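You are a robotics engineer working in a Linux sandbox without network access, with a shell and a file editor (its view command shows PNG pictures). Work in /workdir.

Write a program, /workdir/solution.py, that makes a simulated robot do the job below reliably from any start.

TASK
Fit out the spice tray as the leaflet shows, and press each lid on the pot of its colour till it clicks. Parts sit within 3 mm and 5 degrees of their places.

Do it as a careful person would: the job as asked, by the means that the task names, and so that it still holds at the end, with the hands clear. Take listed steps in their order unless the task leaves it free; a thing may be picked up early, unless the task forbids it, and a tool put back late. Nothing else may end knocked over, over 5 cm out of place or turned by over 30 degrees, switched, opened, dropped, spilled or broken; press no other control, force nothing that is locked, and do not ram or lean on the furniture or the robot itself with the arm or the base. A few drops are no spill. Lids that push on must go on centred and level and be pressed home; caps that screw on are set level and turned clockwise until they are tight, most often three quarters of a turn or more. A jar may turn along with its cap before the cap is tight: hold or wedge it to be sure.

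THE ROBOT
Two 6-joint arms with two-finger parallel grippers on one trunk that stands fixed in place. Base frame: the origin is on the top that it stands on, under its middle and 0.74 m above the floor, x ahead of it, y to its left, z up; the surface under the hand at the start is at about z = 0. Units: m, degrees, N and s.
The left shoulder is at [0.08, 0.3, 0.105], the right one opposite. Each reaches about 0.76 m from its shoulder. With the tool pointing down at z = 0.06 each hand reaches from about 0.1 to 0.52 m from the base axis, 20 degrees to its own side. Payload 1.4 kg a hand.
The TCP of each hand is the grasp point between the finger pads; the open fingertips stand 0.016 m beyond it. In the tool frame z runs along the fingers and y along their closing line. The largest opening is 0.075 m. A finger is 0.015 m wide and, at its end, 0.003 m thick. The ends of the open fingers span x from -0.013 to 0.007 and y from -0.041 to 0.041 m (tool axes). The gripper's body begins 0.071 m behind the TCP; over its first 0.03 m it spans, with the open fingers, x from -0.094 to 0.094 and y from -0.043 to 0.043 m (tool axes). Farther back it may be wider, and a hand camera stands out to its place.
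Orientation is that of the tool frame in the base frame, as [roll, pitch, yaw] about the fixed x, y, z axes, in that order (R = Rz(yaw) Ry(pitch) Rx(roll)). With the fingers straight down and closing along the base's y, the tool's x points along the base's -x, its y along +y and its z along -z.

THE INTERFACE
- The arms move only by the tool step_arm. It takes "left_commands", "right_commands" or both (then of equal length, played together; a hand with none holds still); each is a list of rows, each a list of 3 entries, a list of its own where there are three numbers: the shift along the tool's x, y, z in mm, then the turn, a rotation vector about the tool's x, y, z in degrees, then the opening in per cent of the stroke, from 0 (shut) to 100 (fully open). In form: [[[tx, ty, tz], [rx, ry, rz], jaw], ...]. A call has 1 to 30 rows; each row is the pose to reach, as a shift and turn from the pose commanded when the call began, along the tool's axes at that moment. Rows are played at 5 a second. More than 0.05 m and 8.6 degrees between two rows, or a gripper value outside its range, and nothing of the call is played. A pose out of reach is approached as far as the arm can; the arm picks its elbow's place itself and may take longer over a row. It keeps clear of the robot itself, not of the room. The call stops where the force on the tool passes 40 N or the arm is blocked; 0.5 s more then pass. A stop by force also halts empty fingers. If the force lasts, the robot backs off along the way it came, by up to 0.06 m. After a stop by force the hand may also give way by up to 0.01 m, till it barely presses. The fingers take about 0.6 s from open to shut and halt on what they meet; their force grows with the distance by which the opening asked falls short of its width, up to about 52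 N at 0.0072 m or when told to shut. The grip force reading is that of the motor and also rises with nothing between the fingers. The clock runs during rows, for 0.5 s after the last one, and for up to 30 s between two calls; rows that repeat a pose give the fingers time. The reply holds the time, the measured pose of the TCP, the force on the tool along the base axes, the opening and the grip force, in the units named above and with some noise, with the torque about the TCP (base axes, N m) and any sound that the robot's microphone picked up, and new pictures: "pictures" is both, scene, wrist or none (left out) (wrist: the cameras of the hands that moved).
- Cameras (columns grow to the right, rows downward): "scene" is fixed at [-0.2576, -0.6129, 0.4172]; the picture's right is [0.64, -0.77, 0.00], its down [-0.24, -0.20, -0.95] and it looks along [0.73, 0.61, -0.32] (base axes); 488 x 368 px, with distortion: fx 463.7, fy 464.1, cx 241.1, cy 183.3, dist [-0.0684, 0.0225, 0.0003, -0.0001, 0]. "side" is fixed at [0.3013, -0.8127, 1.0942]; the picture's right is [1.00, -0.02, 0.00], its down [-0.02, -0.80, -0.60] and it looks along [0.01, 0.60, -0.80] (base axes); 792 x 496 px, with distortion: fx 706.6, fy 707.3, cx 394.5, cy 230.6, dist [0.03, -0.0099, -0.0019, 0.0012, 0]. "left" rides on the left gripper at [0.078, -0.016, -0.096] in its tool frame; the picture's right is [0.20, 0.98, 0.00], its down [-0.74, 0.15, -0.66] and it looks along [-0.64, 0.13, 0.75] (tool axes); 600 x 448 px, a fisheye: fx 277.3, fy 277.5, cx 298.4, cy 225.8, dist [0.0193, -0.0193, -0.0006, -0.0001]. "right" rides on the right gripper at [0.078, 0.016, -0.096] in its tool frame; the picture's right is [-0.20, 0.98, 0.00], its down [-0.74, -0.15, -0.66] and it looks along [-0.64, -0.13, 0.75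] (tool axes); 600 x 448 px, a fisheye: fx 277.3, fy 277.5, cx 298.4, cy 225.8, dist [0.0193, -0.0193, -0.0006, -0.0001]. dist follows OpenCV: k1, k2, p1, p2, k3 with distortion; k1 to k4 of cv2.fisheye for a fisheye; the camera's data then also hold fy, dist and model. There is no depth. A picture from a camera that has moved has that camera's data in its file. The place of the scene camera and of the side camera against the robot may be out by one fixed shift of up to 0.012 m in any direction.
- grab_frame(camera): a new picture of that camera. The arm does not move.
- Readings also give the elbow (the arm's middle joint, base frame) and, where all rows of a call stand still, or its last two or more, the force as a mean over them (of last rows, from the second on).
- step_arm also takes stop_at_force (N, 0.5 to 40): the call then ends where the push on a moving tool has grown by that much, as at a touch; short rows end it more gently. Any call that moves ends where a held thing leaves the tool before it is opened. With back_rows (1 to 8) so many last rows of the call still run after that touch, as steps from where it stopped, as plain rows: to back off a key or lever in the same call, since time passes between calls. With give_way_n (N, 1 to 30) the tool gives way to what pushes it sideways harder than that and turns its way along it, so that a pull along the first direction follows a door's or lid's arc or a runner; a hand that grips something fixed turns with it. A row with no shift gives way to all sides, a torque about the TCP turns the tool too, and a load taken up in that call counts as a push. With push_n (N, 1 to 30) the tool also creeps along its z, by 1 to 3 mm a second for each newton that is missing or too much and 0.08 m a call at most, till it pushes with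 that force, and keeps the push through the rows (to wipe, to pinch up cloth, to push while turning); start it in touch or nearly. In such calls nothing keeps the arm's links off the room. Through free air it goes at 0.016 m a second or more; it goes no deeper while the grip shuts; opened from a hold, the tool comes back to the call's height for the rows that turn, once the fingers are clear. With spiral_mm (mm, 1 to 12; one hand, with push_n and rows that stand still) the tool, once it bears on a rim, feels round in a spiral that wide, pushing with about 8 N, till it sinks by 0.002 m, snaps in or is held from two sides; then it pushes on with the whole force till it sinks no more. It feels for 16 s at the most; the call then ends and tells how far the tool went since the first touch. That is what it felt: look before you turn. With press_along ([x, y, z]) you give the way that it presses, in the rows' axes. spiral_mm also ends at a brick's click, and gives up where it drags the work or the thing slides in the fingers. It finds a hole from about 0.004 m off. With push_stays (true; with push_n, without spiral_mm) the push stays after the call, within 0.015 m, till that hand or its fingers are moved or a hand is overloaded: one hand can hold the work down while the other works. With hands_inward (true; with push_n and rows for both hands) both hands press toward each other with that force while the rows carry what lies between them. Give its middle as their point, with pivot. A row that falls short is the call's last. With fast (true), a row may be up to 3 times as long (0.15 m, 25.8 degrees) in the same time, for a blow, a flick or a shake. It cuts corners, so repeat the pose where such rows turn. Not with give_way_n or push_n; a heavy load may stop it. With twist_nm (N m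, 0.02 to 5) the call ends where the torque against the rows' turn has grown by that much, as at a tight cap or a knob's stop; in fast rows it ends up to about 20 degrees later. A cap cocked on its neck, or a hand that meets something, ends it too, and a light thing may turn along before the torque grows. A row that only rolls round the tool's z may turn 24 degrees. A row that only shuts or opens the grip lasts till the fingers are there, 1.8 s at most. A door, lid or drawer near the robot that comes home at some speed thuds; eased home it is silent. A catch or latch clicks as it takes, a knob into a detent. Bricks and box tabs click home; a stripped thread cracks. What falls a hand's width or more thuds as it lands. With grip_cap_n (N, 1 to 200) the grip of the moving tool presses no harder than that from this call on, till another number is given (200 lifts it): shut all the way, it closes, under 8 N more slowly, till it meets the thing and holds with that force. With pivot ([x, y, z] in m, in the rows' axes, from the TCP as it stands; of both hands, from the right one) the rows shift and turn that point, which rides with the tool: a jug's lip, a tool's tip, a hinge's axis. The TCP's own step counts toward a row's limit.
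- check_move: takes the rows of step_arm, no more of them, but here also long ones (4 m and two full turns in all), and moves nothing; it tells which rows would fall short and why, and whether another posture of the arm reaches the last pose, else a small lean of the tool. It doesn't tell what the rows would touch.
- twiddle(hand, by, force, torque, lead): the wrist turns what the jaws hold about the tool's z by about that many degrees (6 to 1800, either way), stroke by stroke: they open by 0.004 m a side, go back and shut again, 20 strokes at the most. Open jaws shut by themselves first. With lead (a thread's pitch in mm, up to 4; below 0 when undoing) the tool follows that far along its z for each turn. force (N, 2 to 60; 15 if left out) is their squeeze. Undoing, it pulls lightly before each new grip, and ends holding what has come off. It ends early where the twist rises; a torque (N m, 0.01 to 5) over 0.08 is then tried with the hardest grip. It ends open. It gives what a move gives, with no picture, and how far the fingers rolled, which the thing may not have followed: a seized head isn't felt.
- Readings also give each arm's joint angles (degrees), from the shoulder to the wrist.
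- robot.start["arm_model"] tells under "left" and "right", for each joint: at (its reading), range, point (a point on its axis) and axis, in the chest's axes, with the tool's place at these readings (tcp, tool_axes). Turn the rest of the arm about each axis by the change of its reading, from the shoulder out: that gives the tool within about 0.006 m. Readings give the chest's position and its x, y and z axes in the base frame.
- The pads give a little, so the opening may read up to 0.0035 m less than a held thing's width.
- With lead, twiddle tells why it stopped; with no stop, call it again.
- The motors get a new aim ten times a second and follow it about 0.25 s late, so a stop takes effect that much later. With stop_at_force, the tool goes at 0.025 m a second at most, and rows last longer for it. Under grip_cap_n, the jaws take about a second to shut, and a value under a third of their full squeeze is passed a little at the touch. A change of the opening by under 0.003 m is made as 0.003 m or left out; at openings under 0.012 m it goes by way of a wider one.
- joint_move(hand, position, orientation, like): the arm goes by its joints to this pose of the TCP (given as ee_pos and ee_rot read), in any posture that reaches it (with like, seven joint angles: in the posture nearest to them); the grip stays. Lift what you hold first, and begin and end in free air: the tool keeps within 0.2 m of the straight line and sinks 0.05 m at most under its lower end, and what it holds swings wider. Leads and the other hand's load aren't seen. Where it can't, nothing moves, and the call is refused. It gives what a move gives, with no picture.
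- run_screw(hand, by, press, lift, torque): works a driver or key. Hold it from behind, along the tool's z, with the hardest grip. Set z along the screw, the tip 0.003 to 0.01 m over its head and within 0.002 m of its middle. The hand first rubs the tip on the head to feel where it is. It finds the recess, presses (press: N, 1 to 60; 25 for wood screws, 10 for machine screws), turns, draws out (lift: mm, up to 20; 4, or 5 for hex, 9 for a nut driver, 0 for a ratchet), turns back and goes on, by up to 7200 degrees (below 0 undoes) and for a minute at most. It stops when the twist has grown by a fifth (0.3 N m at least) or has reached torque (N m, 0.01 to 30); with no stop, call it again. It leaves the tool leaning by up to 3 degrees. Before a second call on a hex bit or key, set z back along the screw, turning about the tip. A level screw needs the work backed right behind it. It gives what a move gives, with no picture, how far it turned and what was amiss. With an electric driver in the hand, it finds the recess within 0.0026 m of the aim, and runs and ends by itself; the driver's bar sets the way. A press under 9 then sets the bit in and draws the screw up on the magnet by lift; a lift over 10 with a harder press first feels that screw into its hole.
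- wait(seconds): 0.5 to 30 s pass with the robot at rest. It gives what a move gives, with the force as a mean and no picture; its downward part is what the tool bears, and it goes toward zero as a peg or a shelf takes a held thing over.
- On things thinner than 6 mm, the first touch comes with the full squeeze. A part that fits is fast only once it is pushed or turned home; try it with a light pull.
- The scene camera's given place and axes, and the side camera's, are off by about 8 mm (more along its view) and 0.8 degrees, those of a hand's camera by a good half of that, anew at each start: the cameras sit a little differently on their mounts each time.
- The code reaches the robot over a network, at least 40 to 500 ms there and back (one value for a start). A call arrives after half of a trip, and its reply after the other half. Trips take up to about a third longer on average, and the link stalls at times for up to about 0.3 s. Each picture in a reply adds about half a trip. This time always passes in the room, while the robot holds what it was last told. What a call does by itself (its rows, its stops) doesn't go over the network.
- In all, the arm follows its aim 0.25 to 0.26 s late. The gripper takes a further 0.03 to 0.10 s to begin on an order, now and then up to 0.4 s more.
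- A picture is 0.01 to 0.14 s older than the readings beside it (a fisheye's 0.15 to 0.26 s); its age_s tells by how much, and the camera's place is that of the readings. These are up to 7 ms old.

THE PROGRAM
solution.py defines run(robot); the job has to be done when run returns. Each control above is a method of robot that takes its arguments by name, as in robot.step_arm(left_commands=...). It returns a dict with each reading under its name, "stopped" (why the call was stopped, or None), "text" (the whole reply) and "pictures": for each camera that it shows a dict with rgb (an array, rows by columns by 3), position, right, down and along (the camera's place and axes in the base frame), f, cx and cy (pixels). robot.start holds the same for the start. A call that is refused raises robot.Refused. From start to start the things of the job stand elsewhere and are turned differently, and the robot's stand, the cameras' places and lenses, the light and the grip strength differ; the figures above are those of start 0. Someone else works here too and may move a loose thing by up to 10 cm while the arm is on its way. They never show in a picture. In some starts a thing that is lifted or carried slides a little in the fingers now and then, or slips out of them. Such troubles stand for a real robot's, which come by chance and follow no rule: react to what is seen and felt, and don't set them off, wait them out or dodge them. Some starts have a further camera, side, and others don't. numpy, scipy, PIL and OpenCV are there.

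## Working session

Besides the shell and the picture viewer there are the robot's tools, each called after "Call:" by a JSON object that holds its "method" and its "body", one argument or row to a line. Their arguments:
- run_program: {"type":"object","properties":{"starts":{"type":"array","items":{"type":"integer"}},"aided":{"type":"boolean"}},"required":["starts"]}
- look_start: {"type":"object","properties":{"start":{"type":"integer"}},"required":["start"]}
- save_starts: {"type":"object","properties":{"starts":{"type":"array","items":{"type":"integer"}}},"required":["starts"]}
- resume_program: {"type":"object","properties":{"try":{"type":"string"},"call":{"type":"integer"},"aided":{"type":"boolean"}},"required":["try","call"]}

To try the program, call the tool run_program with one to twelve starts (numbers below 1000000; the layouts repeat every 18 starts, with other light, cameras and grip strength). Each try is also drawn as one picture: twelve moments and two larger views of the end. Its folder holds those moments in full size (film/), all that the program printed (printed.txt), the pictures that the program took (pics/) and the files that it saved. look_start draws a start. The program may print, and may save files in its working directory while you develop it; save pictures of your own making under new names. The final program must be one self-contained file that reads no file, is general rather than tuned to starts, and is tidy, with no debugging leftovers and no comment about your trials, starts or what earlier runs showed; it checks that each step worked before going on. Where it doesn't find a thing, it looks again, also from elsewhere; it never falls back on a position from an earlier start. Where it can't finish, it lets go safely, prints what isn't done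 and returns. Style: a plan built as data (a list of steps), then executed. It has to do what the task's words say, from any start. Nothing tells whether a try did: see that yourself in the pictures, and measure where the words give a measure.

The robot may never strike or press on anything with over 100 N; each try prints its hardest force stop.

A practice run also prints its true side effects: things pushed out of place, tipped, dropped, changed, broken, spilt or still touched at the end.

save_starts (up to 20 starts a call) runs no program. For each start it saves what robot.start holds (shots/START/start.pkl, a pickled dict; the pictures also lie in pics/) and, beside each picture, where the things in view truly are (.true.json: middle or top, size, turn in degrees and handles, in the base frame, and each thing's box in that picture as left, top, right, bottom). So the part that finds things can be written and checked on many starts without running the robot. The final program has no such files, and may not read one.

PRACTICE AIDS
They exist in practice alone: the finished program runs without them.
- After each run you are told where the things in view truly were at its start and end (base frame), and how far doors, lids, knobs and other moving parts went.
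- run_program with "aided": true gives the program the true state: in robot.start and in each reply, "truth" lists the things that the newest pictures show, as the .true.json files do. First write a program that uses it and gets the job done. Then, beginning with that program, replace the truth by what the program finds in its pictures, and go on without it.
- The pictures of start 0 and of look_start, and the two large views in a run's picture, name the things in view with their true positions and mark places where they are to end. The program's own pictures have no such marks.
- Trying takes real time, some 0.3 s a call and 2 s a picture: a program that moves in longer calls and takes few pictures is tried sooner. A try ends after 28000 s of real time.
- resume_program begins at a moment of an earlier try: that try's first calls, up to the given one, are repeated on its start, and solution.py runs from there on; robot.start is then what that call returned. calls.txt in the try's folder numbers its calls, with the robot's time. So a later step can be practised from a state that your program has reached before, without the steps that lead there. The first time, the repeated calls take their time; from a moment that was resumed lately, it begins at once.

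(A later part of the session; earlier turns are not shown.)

```bash
cd /workdir && ls && wc -l src/*.py
```

```text
build.py
dev
pics
runs
shots
solution.py
src
src_bak5
start0
tools.py
  180 src/a_geometry.py
  234 src/b_shapes.py
  222 src/c_vision.py
  196 src/d_search.py
  218 src/e_arm.py
   54 src/f_calibration.py
  200 src/g_planning.py
  240 src/h_bench.py
  415 src/i_skills.py
   51 src/j_plan.py
 2010 total
```

```bash
cd /workdir && cat src/h_bench.py
```

```text
# ---------------------------------------------------------------- knowing where things are

# Stances of an arm (bearing, radius, height, lean, roll): out of the way, and to look round.
PARKING = (25, 0.22, 0.2, 20)
OUTLOOKS = ((25, 0.22, 0.17, 10, -95), (-5, 0.17, 0.17, 8), (0, 0.29, 0.2, 15),
            (-45, 0.25, 0.19, 12))
# Ways to look at a spot from three sides (lean, roll, share of a distance).
GAZES = ((15, 60, 1), (35, 0, 0.9), (15, -60, 1))
TRAY_SEEN = 0.47        # the share of the tray's edges that a view has to bear out
WIDE_SPANS = (30, 20, 10, 6, 4, 3, 2, 2)
# Ways in which a held part may have slid (along the tool's x and z, in mm) and turned (degrees).
SLIPS = ((0, 0, 0), (0, 6, 0), (0, 0, 12), (0, 0, -12), (7, 3, 0), (-7, 3, 0), (0, 3, 25), (0, 3, -25))


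class Bench:
    """The arms, and what is known of the things before them."""

    def __init__(self, robot, parts):
        self.robot, self.tray, self.parts = robot, make_tray(), parts
        self.arms = [Arm(robot, side) for side in ("left", "right")]
        self.witness = None     # an arm that watches the other at work
        self.fixtures = [make_post(0 * Z, 600)]
        for arm in self.arms:
            self.fixtures += [make_post(arm.chain.base, 140), make_plate(arm.chain.base)]

    def known(self, *excepted):
        return [thing for thing in self.fixtures + [self.tray] + self.parts
                if thing.pose is not None and thing not in excepted]

    def contents(self, *excepted):
        """The tray and the parts in it."""
        return [thing for thing in self.known(*excepted) if thing is self.tray or thing.placed]

    def nearest_arm(self, spot):
        """The arm nearest to a spot, of those that hold nothing."""
        return min(self.arms, key=lambda arm: (arm.load is not None, norm(spot - arm.chain.base)))

    def park(self, arm):
        pose = arm.stance(*PARKING)
        if arm.error_to(pose) > 40 * MM:
            arm.follow(route_to(arm, pose, arm.opening, self.known(arm.load)))

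    def travel(self, arm, pose, opening=None, look=True):
        """Bring an arm to a pose over the top of everything, with the other one parked."""
        self.witness = None
        for other in self.arms:
            if other is not arm:
                self.park(other)
        route = route_to(arm, pose, max(opening or 0, arm.width), self.known(arm.load))
        return arm.follow(route, opening, look)

    def look_round(self, arm):
        return [self.travel(arm, arm.stance(*outlook), 0) for outlook in OUTLOOKS]

    def clear_for(self, arm, poses):
        """At which poses a hand, with its fingers shut, is well clear of everything."""
        points = arm.outline(poses, 0)
        return ((gaps_to(self.known(arm.load), points) > 20 * MM) & (arm.margin(poses) > 4 * DEG)
                & (points[..., 2].min(-1) > SAFE_HEIGHT))

    def look_at(self, arm, spot, distance, gazes=GAZES):
        """Look at a spot from several sides, from a distance or as near to it as there is room."""
        views, leans = [], np.arange(-30, 60, 3)
        for lean, roll, share in gazes:
            for extra in (0, 0.04, 0.08):
                poses = arm.gazes(spot, leans, roll, share * distance + extra)
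                usable = self.clear_for(arm, poses)
                if usable.any():
                    views.append(self.travel(arm, poses[usable][abs(leans - lean)[usable].argmin()], 0))
                    break
        return views

    def post_witness(self, worker, pose):
        """Bring the worker's fellow to where it sees the face of a divider at a pose.

        A hand's own camera sees a divider that it holds end-on, and cannot tell its height and slant.
        """
        arm = next(arm for arm in self.arms if arm is not worker)
        spot = origin(pose) + 35 * MM * Z
        poses = np.concatenate([arm.gazes(spot, np.arange(0, 60, 4), roll, distance)
                                for roll, distance in zip(*grid(range(-60, 61, 20), (0.24, 0.28, 0.33)))])
        poses = poses[self.clear_for(arm, poses)]
        sights = origin(poses @ arm.mount) - spot
        busy = worker.outline(worker.pose, worker.width)
        for option in poses[np.argsort(-abs(sights @ pose[:3, 1]) / norm(sights) ** 2)]:
            if norm(arm.outline(option, 0)[:, None] - busy).min() > 70 * MM:
                arm.follow(route_to(arm, option, 0, self.known()), 0)
                self.witness = arm
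                return
        raise Setback("there is no place from which to watch")

    def testimony(self):
        """The witness's view, shifted so that it shows the tray just where that is known to be."""
        view = self.witness.glance()
        pose, support = self.fit_tray(view, self.tray.pose)
        note("witness", self.tray, view, pose, support)
        if support < TRAY_SEEN:
            raise Setback("the tray is not clearly seen")
        view.correction = self.tray.pose @ inverse(pose)
        return view

    def sight_tray(self, arm):
        """Look round and at the tray; return the views and the sightings of the tray in them."""
        views = self.look_round(arm)
        guess, merit = search(views[-1:], self.tray, self.fixtures)
        if merit < PLAUSIBLE:
            guess, merit = search(views, self.tray, self.fixtures)
        if guess is None:
            raise Setback("the tray is not in sight")
        guess = nearest_spin(self.tray, guess, turn(Z, -45 * DEG))
        views += self.look_at(arm, origin(guess) + TRAY_TOP / 2 * Z, 0.255)
        fits = [(view, *fit([view], self.tray, guess, (15, 15, 10, 2, 2, 3), (), WIDE_SPANS))
                for view in views[-4:]]
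        sightings = [(view, inverse(view.pose) @ pose) for view, pose, support in fits if support > 0.5]
        if len(sightings) < 2:
            raise Setback("the tray is not clearly seen")
        return views, sightings

    def survey(self):
        """Calibrate the cameras and the arms, and find everything."""
        for arm in self.arms:
            calibrate_camera(arm, self.robot.start["pictures"][arm.side])
        views, sightings = (left + right for left, right in zip(*map(self.sight_tray, self.arms[::-1])))
        self.tray.pose, self.tray.merit = calibrate_joints(self.arms, sightings), SURE
        self.fixtures.append(find_leaflet(views))
        self.fixtures += [find_board([view for view in views if view.arm is arm], depth, self.known())
                          for arm, depth in zip(self.arms, (280, 200))]
        self.take_stock(views)

    def take_stock(self, views):
        """Find anew all parts that are not yet in their places, the clearest ones first."""
        loose = [part for part in self.parts if not part.placed]
        for part in loose:
            part.pose, part.merit = None, part.round - (part.colour == "black") / 2
        for bar in (SURE, 0):
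            for part in sorted(loose, key=lambda part: -part.merit):
                if part.pose is None:
                    pose, part.merit = search(views, part, self.known(part))
                    part.pose = pose if part.merit > bar else None
                    note("stock", part, views[0], part.pose, part.merit)

    def find(self, part):
        """Look for a part round where it was last seen, and failing that everywhere."""
        for _ in range(2):
            views = []
            if part.pose is not None:
                spot = part.centre * [1, 1, 0] + 25 * MM * Z
                views = self.look_at(self.nearest_arm(spot), spot, 0.15 + part.radius)
            if views:
                pose, merit = search(views, part, self.known(part))
                note("find", part, views[0], pose, merit)
                if merit > (PLAUSIBLE if part.round else 1.5 * PLAUSIBLE):
                    part.pose, part.merit = pose, max(merit, SURE)
                    return
            self.take_stock(views + [view for arm in self.arms for view in self.look_round(arm)])
        raise Setback(f"the {part.name} is not in sight")

    def find_tray(self):
        """Look for the tray round where it was last seen."""
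        arm, centre = self.nearest_arm(self.tray.centre), self.tray.centre
        views = self.look_at(arm, centre, 0.3)
        if not any(self.confirm_tray(view) for view in views):
            spots = list(origin(scattered(shift(centre), 0.07)))
            pose, merit = search(views, self.tray, self.fixtures, spots)
            note("find", self.tray, views[0], pose, merit)
            if pose is None or not any(self.confirm_tray(view, nearest_spin(self.tray, pose, self.tray.pose))
                                       for view in views):
                raise Setback("the tray is not in sight")

    def confirm(self, part, view):
        """Refine a resting part's pose in a close view; tell whether it is still there."""
        others, masks = self.known(part), [view.masks[False]]
        tilting = 1 if abs(np.sin(2 * tilt_of(part.pose))) < 0.15 else 5
        pose, support = refit([view], part, scattered(part.pose, 4 * MM), (5, 5, 2, tilting, tilting, 4), others)
        merit = merit_of([view], masks, part, pose, others)
        if merit < 1.5 * PLAUSIBLE:
            pose, merit = polish(pose, merit, [view], masks, part, others)
        note("confirm", part, view, pose, support, merit)
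        there = merit > PLAUSIBLE or support > 0.78
        part.pose, part.merit = (pose, SURE) if there else (part.pose, 0)
        return there

    def fit_tray(self, view, guess):
        level = shift(origin(guess) * [1, 1, 0]) @ turn(Z, heading(guess[:3, 0]))
        guesses = np.r_[scattered(level, 4 * MM), scattered(level, 12 * MM)[1:]]
        return refit([view], self.tray, guesses, (5, 5, 2, 0.6, 0.6, 2), self.known(self.tray))

    def confirm_tray(self, view, guess=None):
        """Refine the tray's pose, and with it those of the parts in it."""
        if view.arm.load:
            view.arm.load.pose = view.tool @ view.arm.grip
        pose, self.tray.merit = self.fit_tray(view, self.tray.pose if guess is None else guess)
        note("tray", self.tray, view, pose, self.tray.merit)
        if self.tray.merit >= TRAY_SEEN:
            motion = pose @ inverse(self.tray.pose)
            for thing in self.contents(view.arm.load):
                thing.pose = motion @ thing.pose
        return self.tray.merit >= TRAY_SEEN

    def confirm_placed(self, part, view):
        """Refine where a round part stands in the tray, at the height that it has there."""
        pose, support = refit([view], part, scattered(part.pose, 2 * MM), (2, 2, 0.1, 0.1, 0.1, 0.1),
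                              self.known(part), self.tray.pose)
        note("placed", part, view, pose, support)
        there = support > 0.33 and norm(origin(pose - part.pose)) < 8 * MM
        part.pose = pose if there else part.pose
        return there

    def confirm_load(self, view, *more):
        """See how the held part lies between the pads; it counts as moved only on clear evidence."""
        arm, part, views = view.arm, view.arm.load, [view, *more]
        if not arm.holds():
            return False
        pose, others = view.tool @ between_pads(part, arm.grip), self.contents(part)
        support = fit(views, part, pose, [0.01] * 6, others, (2,))[1]
        if support < 0.9:
            guesses = [view.tool @ shift([x * MM, 0, z * MM]) @ turn(Y, pitch * DEG, PINCH)
                       @ inverse(view.tool) @ pose for x, z, pitch in SLIPS]
            moved, backing = refit(views, part, guesses, (3, 0.15, 3, 0.1, 5, 0.1), others, view.tool)
            if backing > support + (0.02 if more else 0.08):
                pose, support = moved, backing
        note("load", part, view, pose, support)
        if support > 0.3:
            arm.grip, part.pose = inverse(view.tool) @ pose, pose
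        return support > 0.3


def between_pads(part, grip):
    """A part's pose in the tool's frame, centred and squared as the flat pads hold it."""
    up = unit(grip[:3, 2] * [1, 0, 1])
    across = Y * np.sign(grip[1, 1]) if not part.round else unit(grip[:3, 1] - up * dot(up, grip[:3, 1]))
    axes = np.stack([np.cross(across, up), across, up], -1)
    middle = origin(grip @ shift(part.middle)) * [1, 0, 1]
    return frame(axes, middle) @ shift(-part.middle)


def note(*details):
    pass
```

```bash
cd /workdir && cat src/i_skills.py src/j_plan.py
```

```text
# ---------------------------------------------------------------- moving parts

DIRECT_COST = 12        # the cost above which a part is first stood up on a free spot


def lift(arm, height=HOVER, opening=None):
    """Raise the hand straight up, or else back it off along its fingers; return the view."""
    pose = shift(height * Z) @ arm.pose
    if arm.margin(pose) < 0:
        pose = arm.pose @ shift(-height * Z)
    return arm.go(pose, opening=opening, look=True)


def approach(bench, grasp):
    """Bring the open hand to just short of a grasp; return the view from there."""
    return bench.travel(grasp.arm, grasp.pose @ grasp.hold @ shift(-HOVER * Z), open_width(grasp.width)[0])


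def grip(bench, part, grasp, view):
    """Go on to shut the fingers on a part, steering by the camera."""
    arm, pose = grasp.arm, grasp.pose
    for height in (15 * MM, 0):
        if not bench.confirm(part, view):
            raise Setback(f"the {part.name} is not where it was")
        pose = nearest_spin(part, part.pose, pose)
        change = to_step(inverse(grasp.pose) @ pose)
        if norm(change[:3]) > 18 * MM or norm(change[3:]) > 12 * DEG:
            raise Setback(f"the {part.name} lies otherwise than it seemed")
        if height:
            view = arm.go(pose @ grasp.hold @ shift(-height * Z), look=True)
    arm.settle(pose @ grasp.hold, 1.5 * MM, PINCH)
    if arm.error_to(pose @ grasp.hold) > 7 * MM:
        raise Setback(f"the hand does not get to the {part.name}")
    arm.load, arm.grip, arm.span = part, between_pads(part, inverse(arm.pose) @ pose), grasp.width
    part.merit = 0
    arm.squeeze(0)
    LOG("grasp miss", md(to_step(arm.grip @ grasp.hold)), "width", arm.width, arm.read("grip_force"))
    if not arm.holds():
        release(arm)
        raise Setback(f"the fingers missed the {part.name}")


def take(bench, part, grasp):
    """Pick a part up; return the arm that holds it."""
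    part.tried.append(grasp.pose @ grasp.hold)
    grip(bench, part, grasp, approach(bench, grasp))
    if not bench.confirm_load(lift(grasp.arm)):
        raise Setback(f"the {part.name} is not in the hand")
    return grasp.arm


def release(arm):
    arm.squeeze(max(open_width(arm.span)[1], arm.width + 5 * MM))
    arm.load.pose = arm.pose @ arm.grip
    arm.load = None


def surroundings(bench, part):
    """The things that the hand has to come close to in the tray, and all the others."""
    close = [bench.tray] + [other for other in bench.parts if other.placed and not other.round]
    return close, bench.known(part, *close)


def goals_of(bench, step):
    poses = bench.tray.pose @ step.place @ spins(step.part, 36)
    return poses, np.zeros(len(poses))


def set_aside(bench, arm):
    """Put the held part down on a free spot, as nearly upright as the hold allows."""
    part, others = arm.load, bench.known(arm.load)
    goals = resting_goals(bench.arms, part, others)
    (cost,), (goal,) = best_puts(arm, part, inverse(arm.grip)[None], arm.span, goals, [], others)
    LOG("aside", cost, origin(goal) / MM, tilt_of(goal) / DEG)
    if cost == np.inf:
        raise Setback(f"there is no way to put the {part.name} down")
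    if not bench.confirm_load(bench.travel(arm, shift(HOVER * Z) @ goal @ inverse(arm.grip))) and not arm.holds():
        raise Setback(f"the {part.name} has slipped")
    arm.go(goal @ inverse(arm.grip), pace=0.3)
    arm.go(arm.loaded(arm.target, -1.5 * Z, part.centre), gain=0, pace=0.3)
    release(arm)
    arm.go(arm.pose @ shift(-HOVER * Z), opening=STROKE)


def fetch(bench, step):
    """Get a part into a hand that can bring it to its place; stand it elsewhere first if need be."""
    part = step.part
    for _ in range(4):
        if part.merit < SURE:
            bench.find(part)
        close, others = surroundings(bench, part)
        grasp = best_grasp(bench.arms, part, goals_of(bench, step), close, others, True)
        LOG("plan", part.name, grasp and (grasp.arm.side, round(grasp.cost, 1)))
        if grasp and grasp.cost < DIRECT_COST:
            return take(bench, part, grasp)
        goals = resting_goals(bench.arms, part, close + others)
        detour = best_grasp(bench.arms, part, goals, [], close + others, False)
        LOG("detour", part.name, detour and (detour.arm.side, round(detour.cost, 1), detour.width))
        if not detour:
            break
        set_aside(bench, take(bench, part, detour))
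    part.merit = 0
    raise Setback(f"the {part.name} cannot be grasped")


def bring(bench, step):
    """Hold a part over its place; return the arm and the place, turned as suits the hold."""
    arm = next((arm for arm in bench.arms if arm.load is step.part), None) or fetch(bench, step)
    (cost,), (goal,) = best_puts(arm, step.part, inverse(arm.grip)[None], arm.span,
                                 goals_of(bench, step), *surroundings(bench, step.part))
    LOG("put", cost)
    if cost == np.inf:
        set_aside(bench, arm)
        raise Setback(f"the {step.part.name} is not held as it has to be")
    place = inverse(bench.tray.pose) @ goal
    measure(bench, bench.travel(arm, shift((HOVER + 5 * MM) * Z) @ goal @ inverse(arm.grip)), place)
    return arm, place


def check_tray(bench, view):
    if not bench.confirm_tray(view):
        raise Setback("the tray is not where it was")


def measure(bench, view, place):
    """The pose of the held part against its place, from views that show both."""
    check_tray(bench, view)
    if not bench.confirm_load(view, *[bench.testimony()] if bench.witness else []):
        raise Setback(f"the {view.arm.load.name} has slipped")
    miss = inverse(bench.tray.pose @ place) @ view.arm.load.pose
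    LOG("measure", md(to_step(miss)), "F", view.arm.read("contact_force"))
    return miss


def over(bench, arm, place, height):
    """The tool's pose that has the held part at a height over its place."""
    return bench.tray.pose @ place @ shift(height * Z) @ inverse(arm.grip)


def steer(bench, arm, place, height):
    """Move the held part to a height over its place; return the view from there."""
    view = arm.go(over(bench, arm, place, height), look=True, pace=0.3)
    measure(bench, view, place)
    return view


def align(bench, arm, place, height, tolerance):
    """Hold the part still at a height over its place, as the camera shows it."""
    for _ in range(4):
        arm.settle(over(bench, arm, place, height), 0.7 * tolerance, origin(arm.grip))
        miss = origin(measure(bench, arm.look(), place)) - height * Z
        if norm(miss * [1, 1, 0.5]) < tolerance:
            break


def press(arm, pose, force, pace=0.2):
    """Push the held part straight down with a force; the pose is the tool's where it comes to bear."""
    arm.go(arm.loaded(pose, -force * Z, origin(pose @ shift(PINCH))), gain=0, pace=pace)
    LOG("press", force, arm.read("contact_force"), "snap" in arm.reply["text"], md(to_step(inverse(pose) @ arm.pose)))


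def leave(bench, arm, place):
    """Let the held part go at its place, and return the view from above it."""
    part = arm.load
    arm.ease()
    release(arm)
    view = lift(arm)
    part.pose = bench.tray.pose @ place
    return view


def miss_of(bench, part, view, place):
    """How far a part that stands in the tray is from its place, in the tray's axes."""
    check_tray(bench, view)
    part.pose = bench.tray.pose @ beside(bench, part, place)
    if not bench.confirm_placed(part, view):
        raise Setback(f"the {part.name} is not seen in its place")
    miss = origin(beside(bench, part, place) - place)
    LOG("MISS", part.name, miss / MM, view.arm.read("contact_force"))
    return miss


def beside(bench, part, place):
    """A place in the tray, shifted level to where a part is."""
    return shift(origin(inverse(bench.tray.pose) @ part.pose - place) * [1, 1, 0]) @ place


# ---------------------------------------------------------------- dividers

CREEP = 0.03
RIM = TRAY_TOP - TRAY_FLOOR
FLUSH = 1.8 * MM        # how far an end of a divider may stand proud


def ends_of(divider):
    """The lower corners of a divider: the near one, and the far one under the hand's camera."""
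    return divider.corners[:, 0].max() * np.array([-X, X])


def thread(bench, arm, place):
    """Slide the held divider's far end into its groove, then swing the near end into its own."""
    ends = ends_of(arm.load)

    def slanted(ahead, far, near, sway=0.0, swing=0.0):
        """The tool's pose with the lower corners so far over the rim (all in mm)."""
        corner = shift(ends[1] + RIM * Z + np.array([ahead, sway, far]) * MM)
        angles = np.arcsin(np.array([-swing, near - far]) * MM / norm(2 * ends[1]))
        return (bench.tray.pose @ place @ corner @ turn(Z, angles[0]) @ turn(Y, angles[1])
                @ shift(ends[0]) @ inverse(arm.grip))

    def move(*poses, gain=0.0, pace=2 * CREEP):
        """Move, and return how far the near and the far corner are from their grooves' mouths (mm)."""
        miss = measure(bench, arm.go(*poses, look=True, gain=gain, pace=pace), place)
        near, far = (carry(miss, ends) - ends - RIM * Z) / MM
        far[0] -= far[2] * miss[0, 2]
        LOG("CORNERS near", near, "far", far)
        return near, far

    near, far = move(slanted(-10, 8, 28), gain=1, pace=0.3)
    sway, swing = 7, 0
    for _ in range(18):
        if far[2] > -2 or far[0] > 2.5:         # the far end is not down inside the tray
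            arm.go(shift(8 * MM * Z) @ arm.target, slanted(-10, 8, 28), gain=0, pace=0.3)
            near, far = move(slanted(-10, -7, 15), gain=1, pace=0.3)
            swing = 0
        elif far[0] < -5.5:                     # it has not reached the wall
            near, far = move(slanted(2, -7, 15), gain=0.7)
        elif far[0] < -2:                       # it bears on the wall beside the groove
            sway = min(sway + 3, 22)
            near, far = move(slanted(2, -7, 15, -np.sign(far[1]) * sway), slanted(2, -7, 15), pace=CREEP)
        elif near[2] > 7:                       # it is in, and the near end is still high
            near, far = move(slanted(5, -8, 3), pace=0.3)
        elif near[2] > -2.5:                    # the near end hovers over the rim or bears on it
            swing = np.clip(swing - near[1] - 3 * np.sign(near[1]) * (near[2] < 1), -10, 10)
            near, far = move(slanted(5, -13, -5, 0, swing))
        else:
            arm.go(slanted(0, -12, -12), gain=0, pace=0.1)
            return
    raise Setback(f"the {arm.load.name} does not find its grooves")


def slot(bench, step):
    """Set a divider into its grooves and slide it down."""
    if step.part.placed:
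        return
    arm, place = bring(bench, step)
    bench.post_witness(arm, bench.tray.pose @ place)
    thread(bench, arm, place)
    step.part.placed = True
    for force in (2, 3, 5):
        press(arm, over(bench, arm, place, 0), force, 0.1)
        if carry(measure(bench, arm.look(), place), ends_of(step.part))[:, 2].max() < FLUSH:
            break
        arm.go(*scattered(arm.target, 8 * MM)[::-1], gain=0, pace=0.2)
    leave(bench, arm, place)


def poke(bench, part, spot):
    """Press with shut fingers on a part's upper edge, at a pose given in the tray's frame."""
    tools = (spot @ spins(part, 2)[:, None] @ turn(Y, np.arange(-30, 31, 10) * DEG)
             @ FINGERS_DOWN @ shift(-FINGERTIP)).reshape(1, -1, 4, 4)
    plans = [(arm, *best_poses(arm, bench.tray.pose @ shift(4 * MM * Z) @ tools, HOVER * Z, 0,
                               *surroundings(bench, part))) for arm in bench.arms]
    arm, _, (choice,) = min(plans, key=score_of)
    tool = tools[0, choice]
    check_tray(bench, bench.travel(arm, bench.tray.pose @ shift(HOVER * Z) @ tool, 0))
    arm.settle(bench.tray.pose @ shift(5 * MM * Z) @ tool, 1 * MM, FINGERTIP)
    press(arm, bench.tray.pose @ tool, 8, 0.1)
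    arm.ease()
    lift(arm)
    return arm


def tamp(bench, step):
    """See from the side that a divider is fully down, and press on its higher end till it is."""
    part, worker = step.part, bench.arms[0]
    for _ in range(8):
        home = bench.tray.pose @ step.place
        if not bench.witness:
            bench.post_witness(worker, home)
        pose, support = refit([bench.testimony()], part, home @ shift(np.outer((0, 5, 12, 20), MM * Z)),
                              (0.3, 0.1, 4, 0.1, 3, 0.1), bench.known(part), home)
        heights = carry(inverse(home) @ pose, ends_of(part))[:, 2]
        LOG("HEIGHTS", heights / MM, support)
        if support < 0.3:
            raise Setback(f"the {part.name} is not seen in its grooves")
        if heights.max() < FLUSH:
            part.pose = home
            return
        share = np.clip((heights[1] - heights[0]) / (4 * MM), -0.6, 0.6)
        worker = poke(bench, part, inverse(bench.tray.pose) @ pose @ shift(share * ends_of(part)[1] + RIM * Z))
    raise Setback(f"the {part.name} does not go fully down")


# ---------------------------------------------------------------- pots and lids

def centre(bench, arm, place, home):
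    """Let the held pot bear on the floor, and shift it till it stands in the middle of its cell."""
    part = arm.load
    for _ in range(5):
        press(arm, home, 2)
        view = arm.look()
        if norm(miss_of(bench, part, view, place)) < 1.3 * MM:
            break
        arm.grip = inverse(view.tool) @ part.pose
        arm.ease()
        arm.settle(over(bench, arm, place, 2 * MM), 0.8 * MM, origin(arm.grip), gain=0)
        home = shift(-2 * MM * Z) @ arm.target


def inspect(bench, pot):
    """Look from several sides whether a pot that was let go stands in its cell."""
    views = bench.look_at(bench.nearest_arm(pot.centre), pot.centre, 0.18)
    if not any(bench.confirm_tray(view) and bench.confirm_placed(pot, view) for view in views):
        pot.placed = False
        raise Setback(f"the {pot.name} does not stand in its cell")


def stand(bench, step):
    """Lower a pot into the middle of its cell."""
    pot = step.part
    if pot.placed:
        return inspect(bench, pot)
    arm, place = bring(bench, step)
    for height in (RIM + 3 * MM, 12 * MM):
        steer(bench, arm, place, height)
    arm.settle(over(bench, arm, place, 3 * MM), 1 * MM, origin(arm.grip))
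    pot.placed = True
    centre(bench, arm, place, shift(-3 * MM * Z) @ arm.target)
    miss_of(bench, pot, leave(bench, arm, place), place)


def clings(bench, arm, pot, home):
    """Pull the held lid up a little, and tell whether the pot comes along."""
    view = arm.go(home, shift(12 * MM * Z) @ home, look=True, gain=0, pace=0.3)
    measure(bench, view, np.eye(4))
    hanging, standing = (
        refit([view], pot, [pose], (1, 1, 1, 1, 1, 1), bench.known(pot))[1]
        for pose in (arm.load.pose @ shift((PLUG_DEPTH - POT_HEIGHT) * Z), pot.pose))
    arm.go(home, gain=0, pace=0.2)
    return hanging > standing


def cap(bench, step):
    """Set a lid on its pot and press it till it clicks."""
    lid, pot = step.part, step.base
    if lid.placed:
        return
    arm, place = bring(bench, step)
    floor = shift((PLUG_DEPTH - POT_HEIGHT) * Z) @ place
    seat = shift(miss_of(bench, pot, steer(bench, arm, place, 28 * MM), floor)) @ place
    steer(bench, arm, seat, 16 * MM)
    align(bench, arm, seat, PLUG_DEPTH + 3 * MM, 1.2 * MM)
    home = shift(-(PLUG_DEPTH + 3 * MM) * Z) @ arm.target
    press(arm, home, 2, 0.1)
    if measure(bench, arm.look(), seat)[2, 3] > 0.75 * PLUG_DEPTH:
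        raise Setback(f"the {lid.name} has not gone into its pot")
    for force in (21, 28, 35):
        press(arm, home, force)
        if "snap" in arm.reply["text"]:
            break
    else:
        if not clings(bench, arm, pot, home):
            raise Setback(f"the {lid.name} has not clicked")
    lid.placed, pot.pose = True, bench.tray.pose @ floor
    centre(bench, arm, place, home)
    leave(bench, arm, place)


def trim(bench, step):
    """See that a capped pot stands in the middle of its cell, and shift it there if it does not."""
    lid = step.part
    grasp = best_grasp(bench.arms, lid, goals_of(bench, step), *surroundings(bench, lid), True)
    if not grasp:
        raise Setback(f"the {lid.name} cannot be reached")
    arm, view = grasp.arm, approach(bench, grasp)
    place = nearest_spin(lid, step.place, inverse(bench.tray.pose) @ grasp.pose)
    for _ in range(3):
        if norm(miss_of(bench, lid, view, place)) < 1.9 * MM:
            return
        grip(bench, lid, grasp, view)
        centre(bench, arm, place, arm.target)
        view = leave(bench, arm, place)
    raise Setback(f"the {step.base.name} is not in the middle of its cell")


# ---------------------------------------------------------------- setbacks

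def recover(bench, afresh):
    """Get the hands up and clear, note a part that has left them as lost, and see to the tray.

    Afresh, a held part is put down, so that it is taken with a new hold.
    """
    bench.witness = None
    for arm in bench.arms:
        arm.ease()
        if arm.load:
            arm.squeeze(0)
            if arm.width < 1.5 * MM or arm.load.placed:
                release(arm)
        view = lift(arm) if origin(arm.pose)[2] < 0.1 else arm.look()
        if arm.load and (not bench.confirm_load(view) or afresh):
            set_aside(bench, arm)
    if bench.tray.pose is not None and bench.tray.merit < TRAY_SEEN:
        bench.find_tray()


def withdraw(bench):
    """Put down what the hands still hold, and park them."""
    for arm in bench.arms:
        if arm.load:
            set_aside(bench, arm)
        bench.park(arm)


# ---------------------------------------------------------------- the job

TRIES = 6


@dataclass
class Step:
    skill: callable
    part: Thing
    place: np.ndarray       # the part's pose in the tray's frame
    base: Thing = None      # the pot that a lid goes on


def make_plan():
    """The steps of the leaflet, in its order."""
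    dividers = [Step(slot, make_divider("long divider"), shift(TRAY_FLOOR * Z))]
    dividers += [Step(slot, make_divider("short divider"),
                      shift([x * CELL_PITCH, 0, TRAY_FLOOR]) @ turn(Z, 90 * DEG)) for x in (0.5, -0.5)]
    pots = [Step(stand, make_pot(colour), shift([x * CELL_PITCH, y * CELL_PITCH, TRAY_FLOOR]))
            for colour, y, x in zip(COLOURS, *grid((0.5, -0.5), (1, 0, -1)))]
    lids = [Step(cap, make_lid(pot.part.colour), pot.place @ shift((POT_HEIGHT - PLUG_DEPTH) * Z), pot.part)
            for pot in pots]
    dividers = [step for divider in dividers for step in (divider, replace(divider, skill=tamp))]
    return dividers + pots + lids + [replace(lid, skill=trim) for lid in lids]


def persist(bench, action, *arguments):
    """Do an action; after a setback, recover and do it again.  Tell whether it got done."""
    for attempt in range(TRIES):
        try:
            if attempt:
                recover(bench, afresh=attempt == TRIES // 2)
            action(bench, *arguments)
            return True
        except (Setback, bench.robot.Refused) as setback:
            print(f"setback: {setback}")
            LOG("SETBACK", setback)
    return False


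def run(robot):
    plan = make_plan()
    bench = Bench(robot, list(dict.fromkeys(step.part for step in plan)))
    if persist(bench, Bench.survey):
        MARK(bench, plan)
        while plan and persist(bench, plan[0].skill, plan[0]):
            plan.pop(0)
            MARK(bench, plan)
    undone = ", ".join(f"{step.skill.__name__} the {step.part.name}" for step in plan)
    print(f"not done: {undone}" if plan else "all steps are done")
    persist(bench, withdraw)
```

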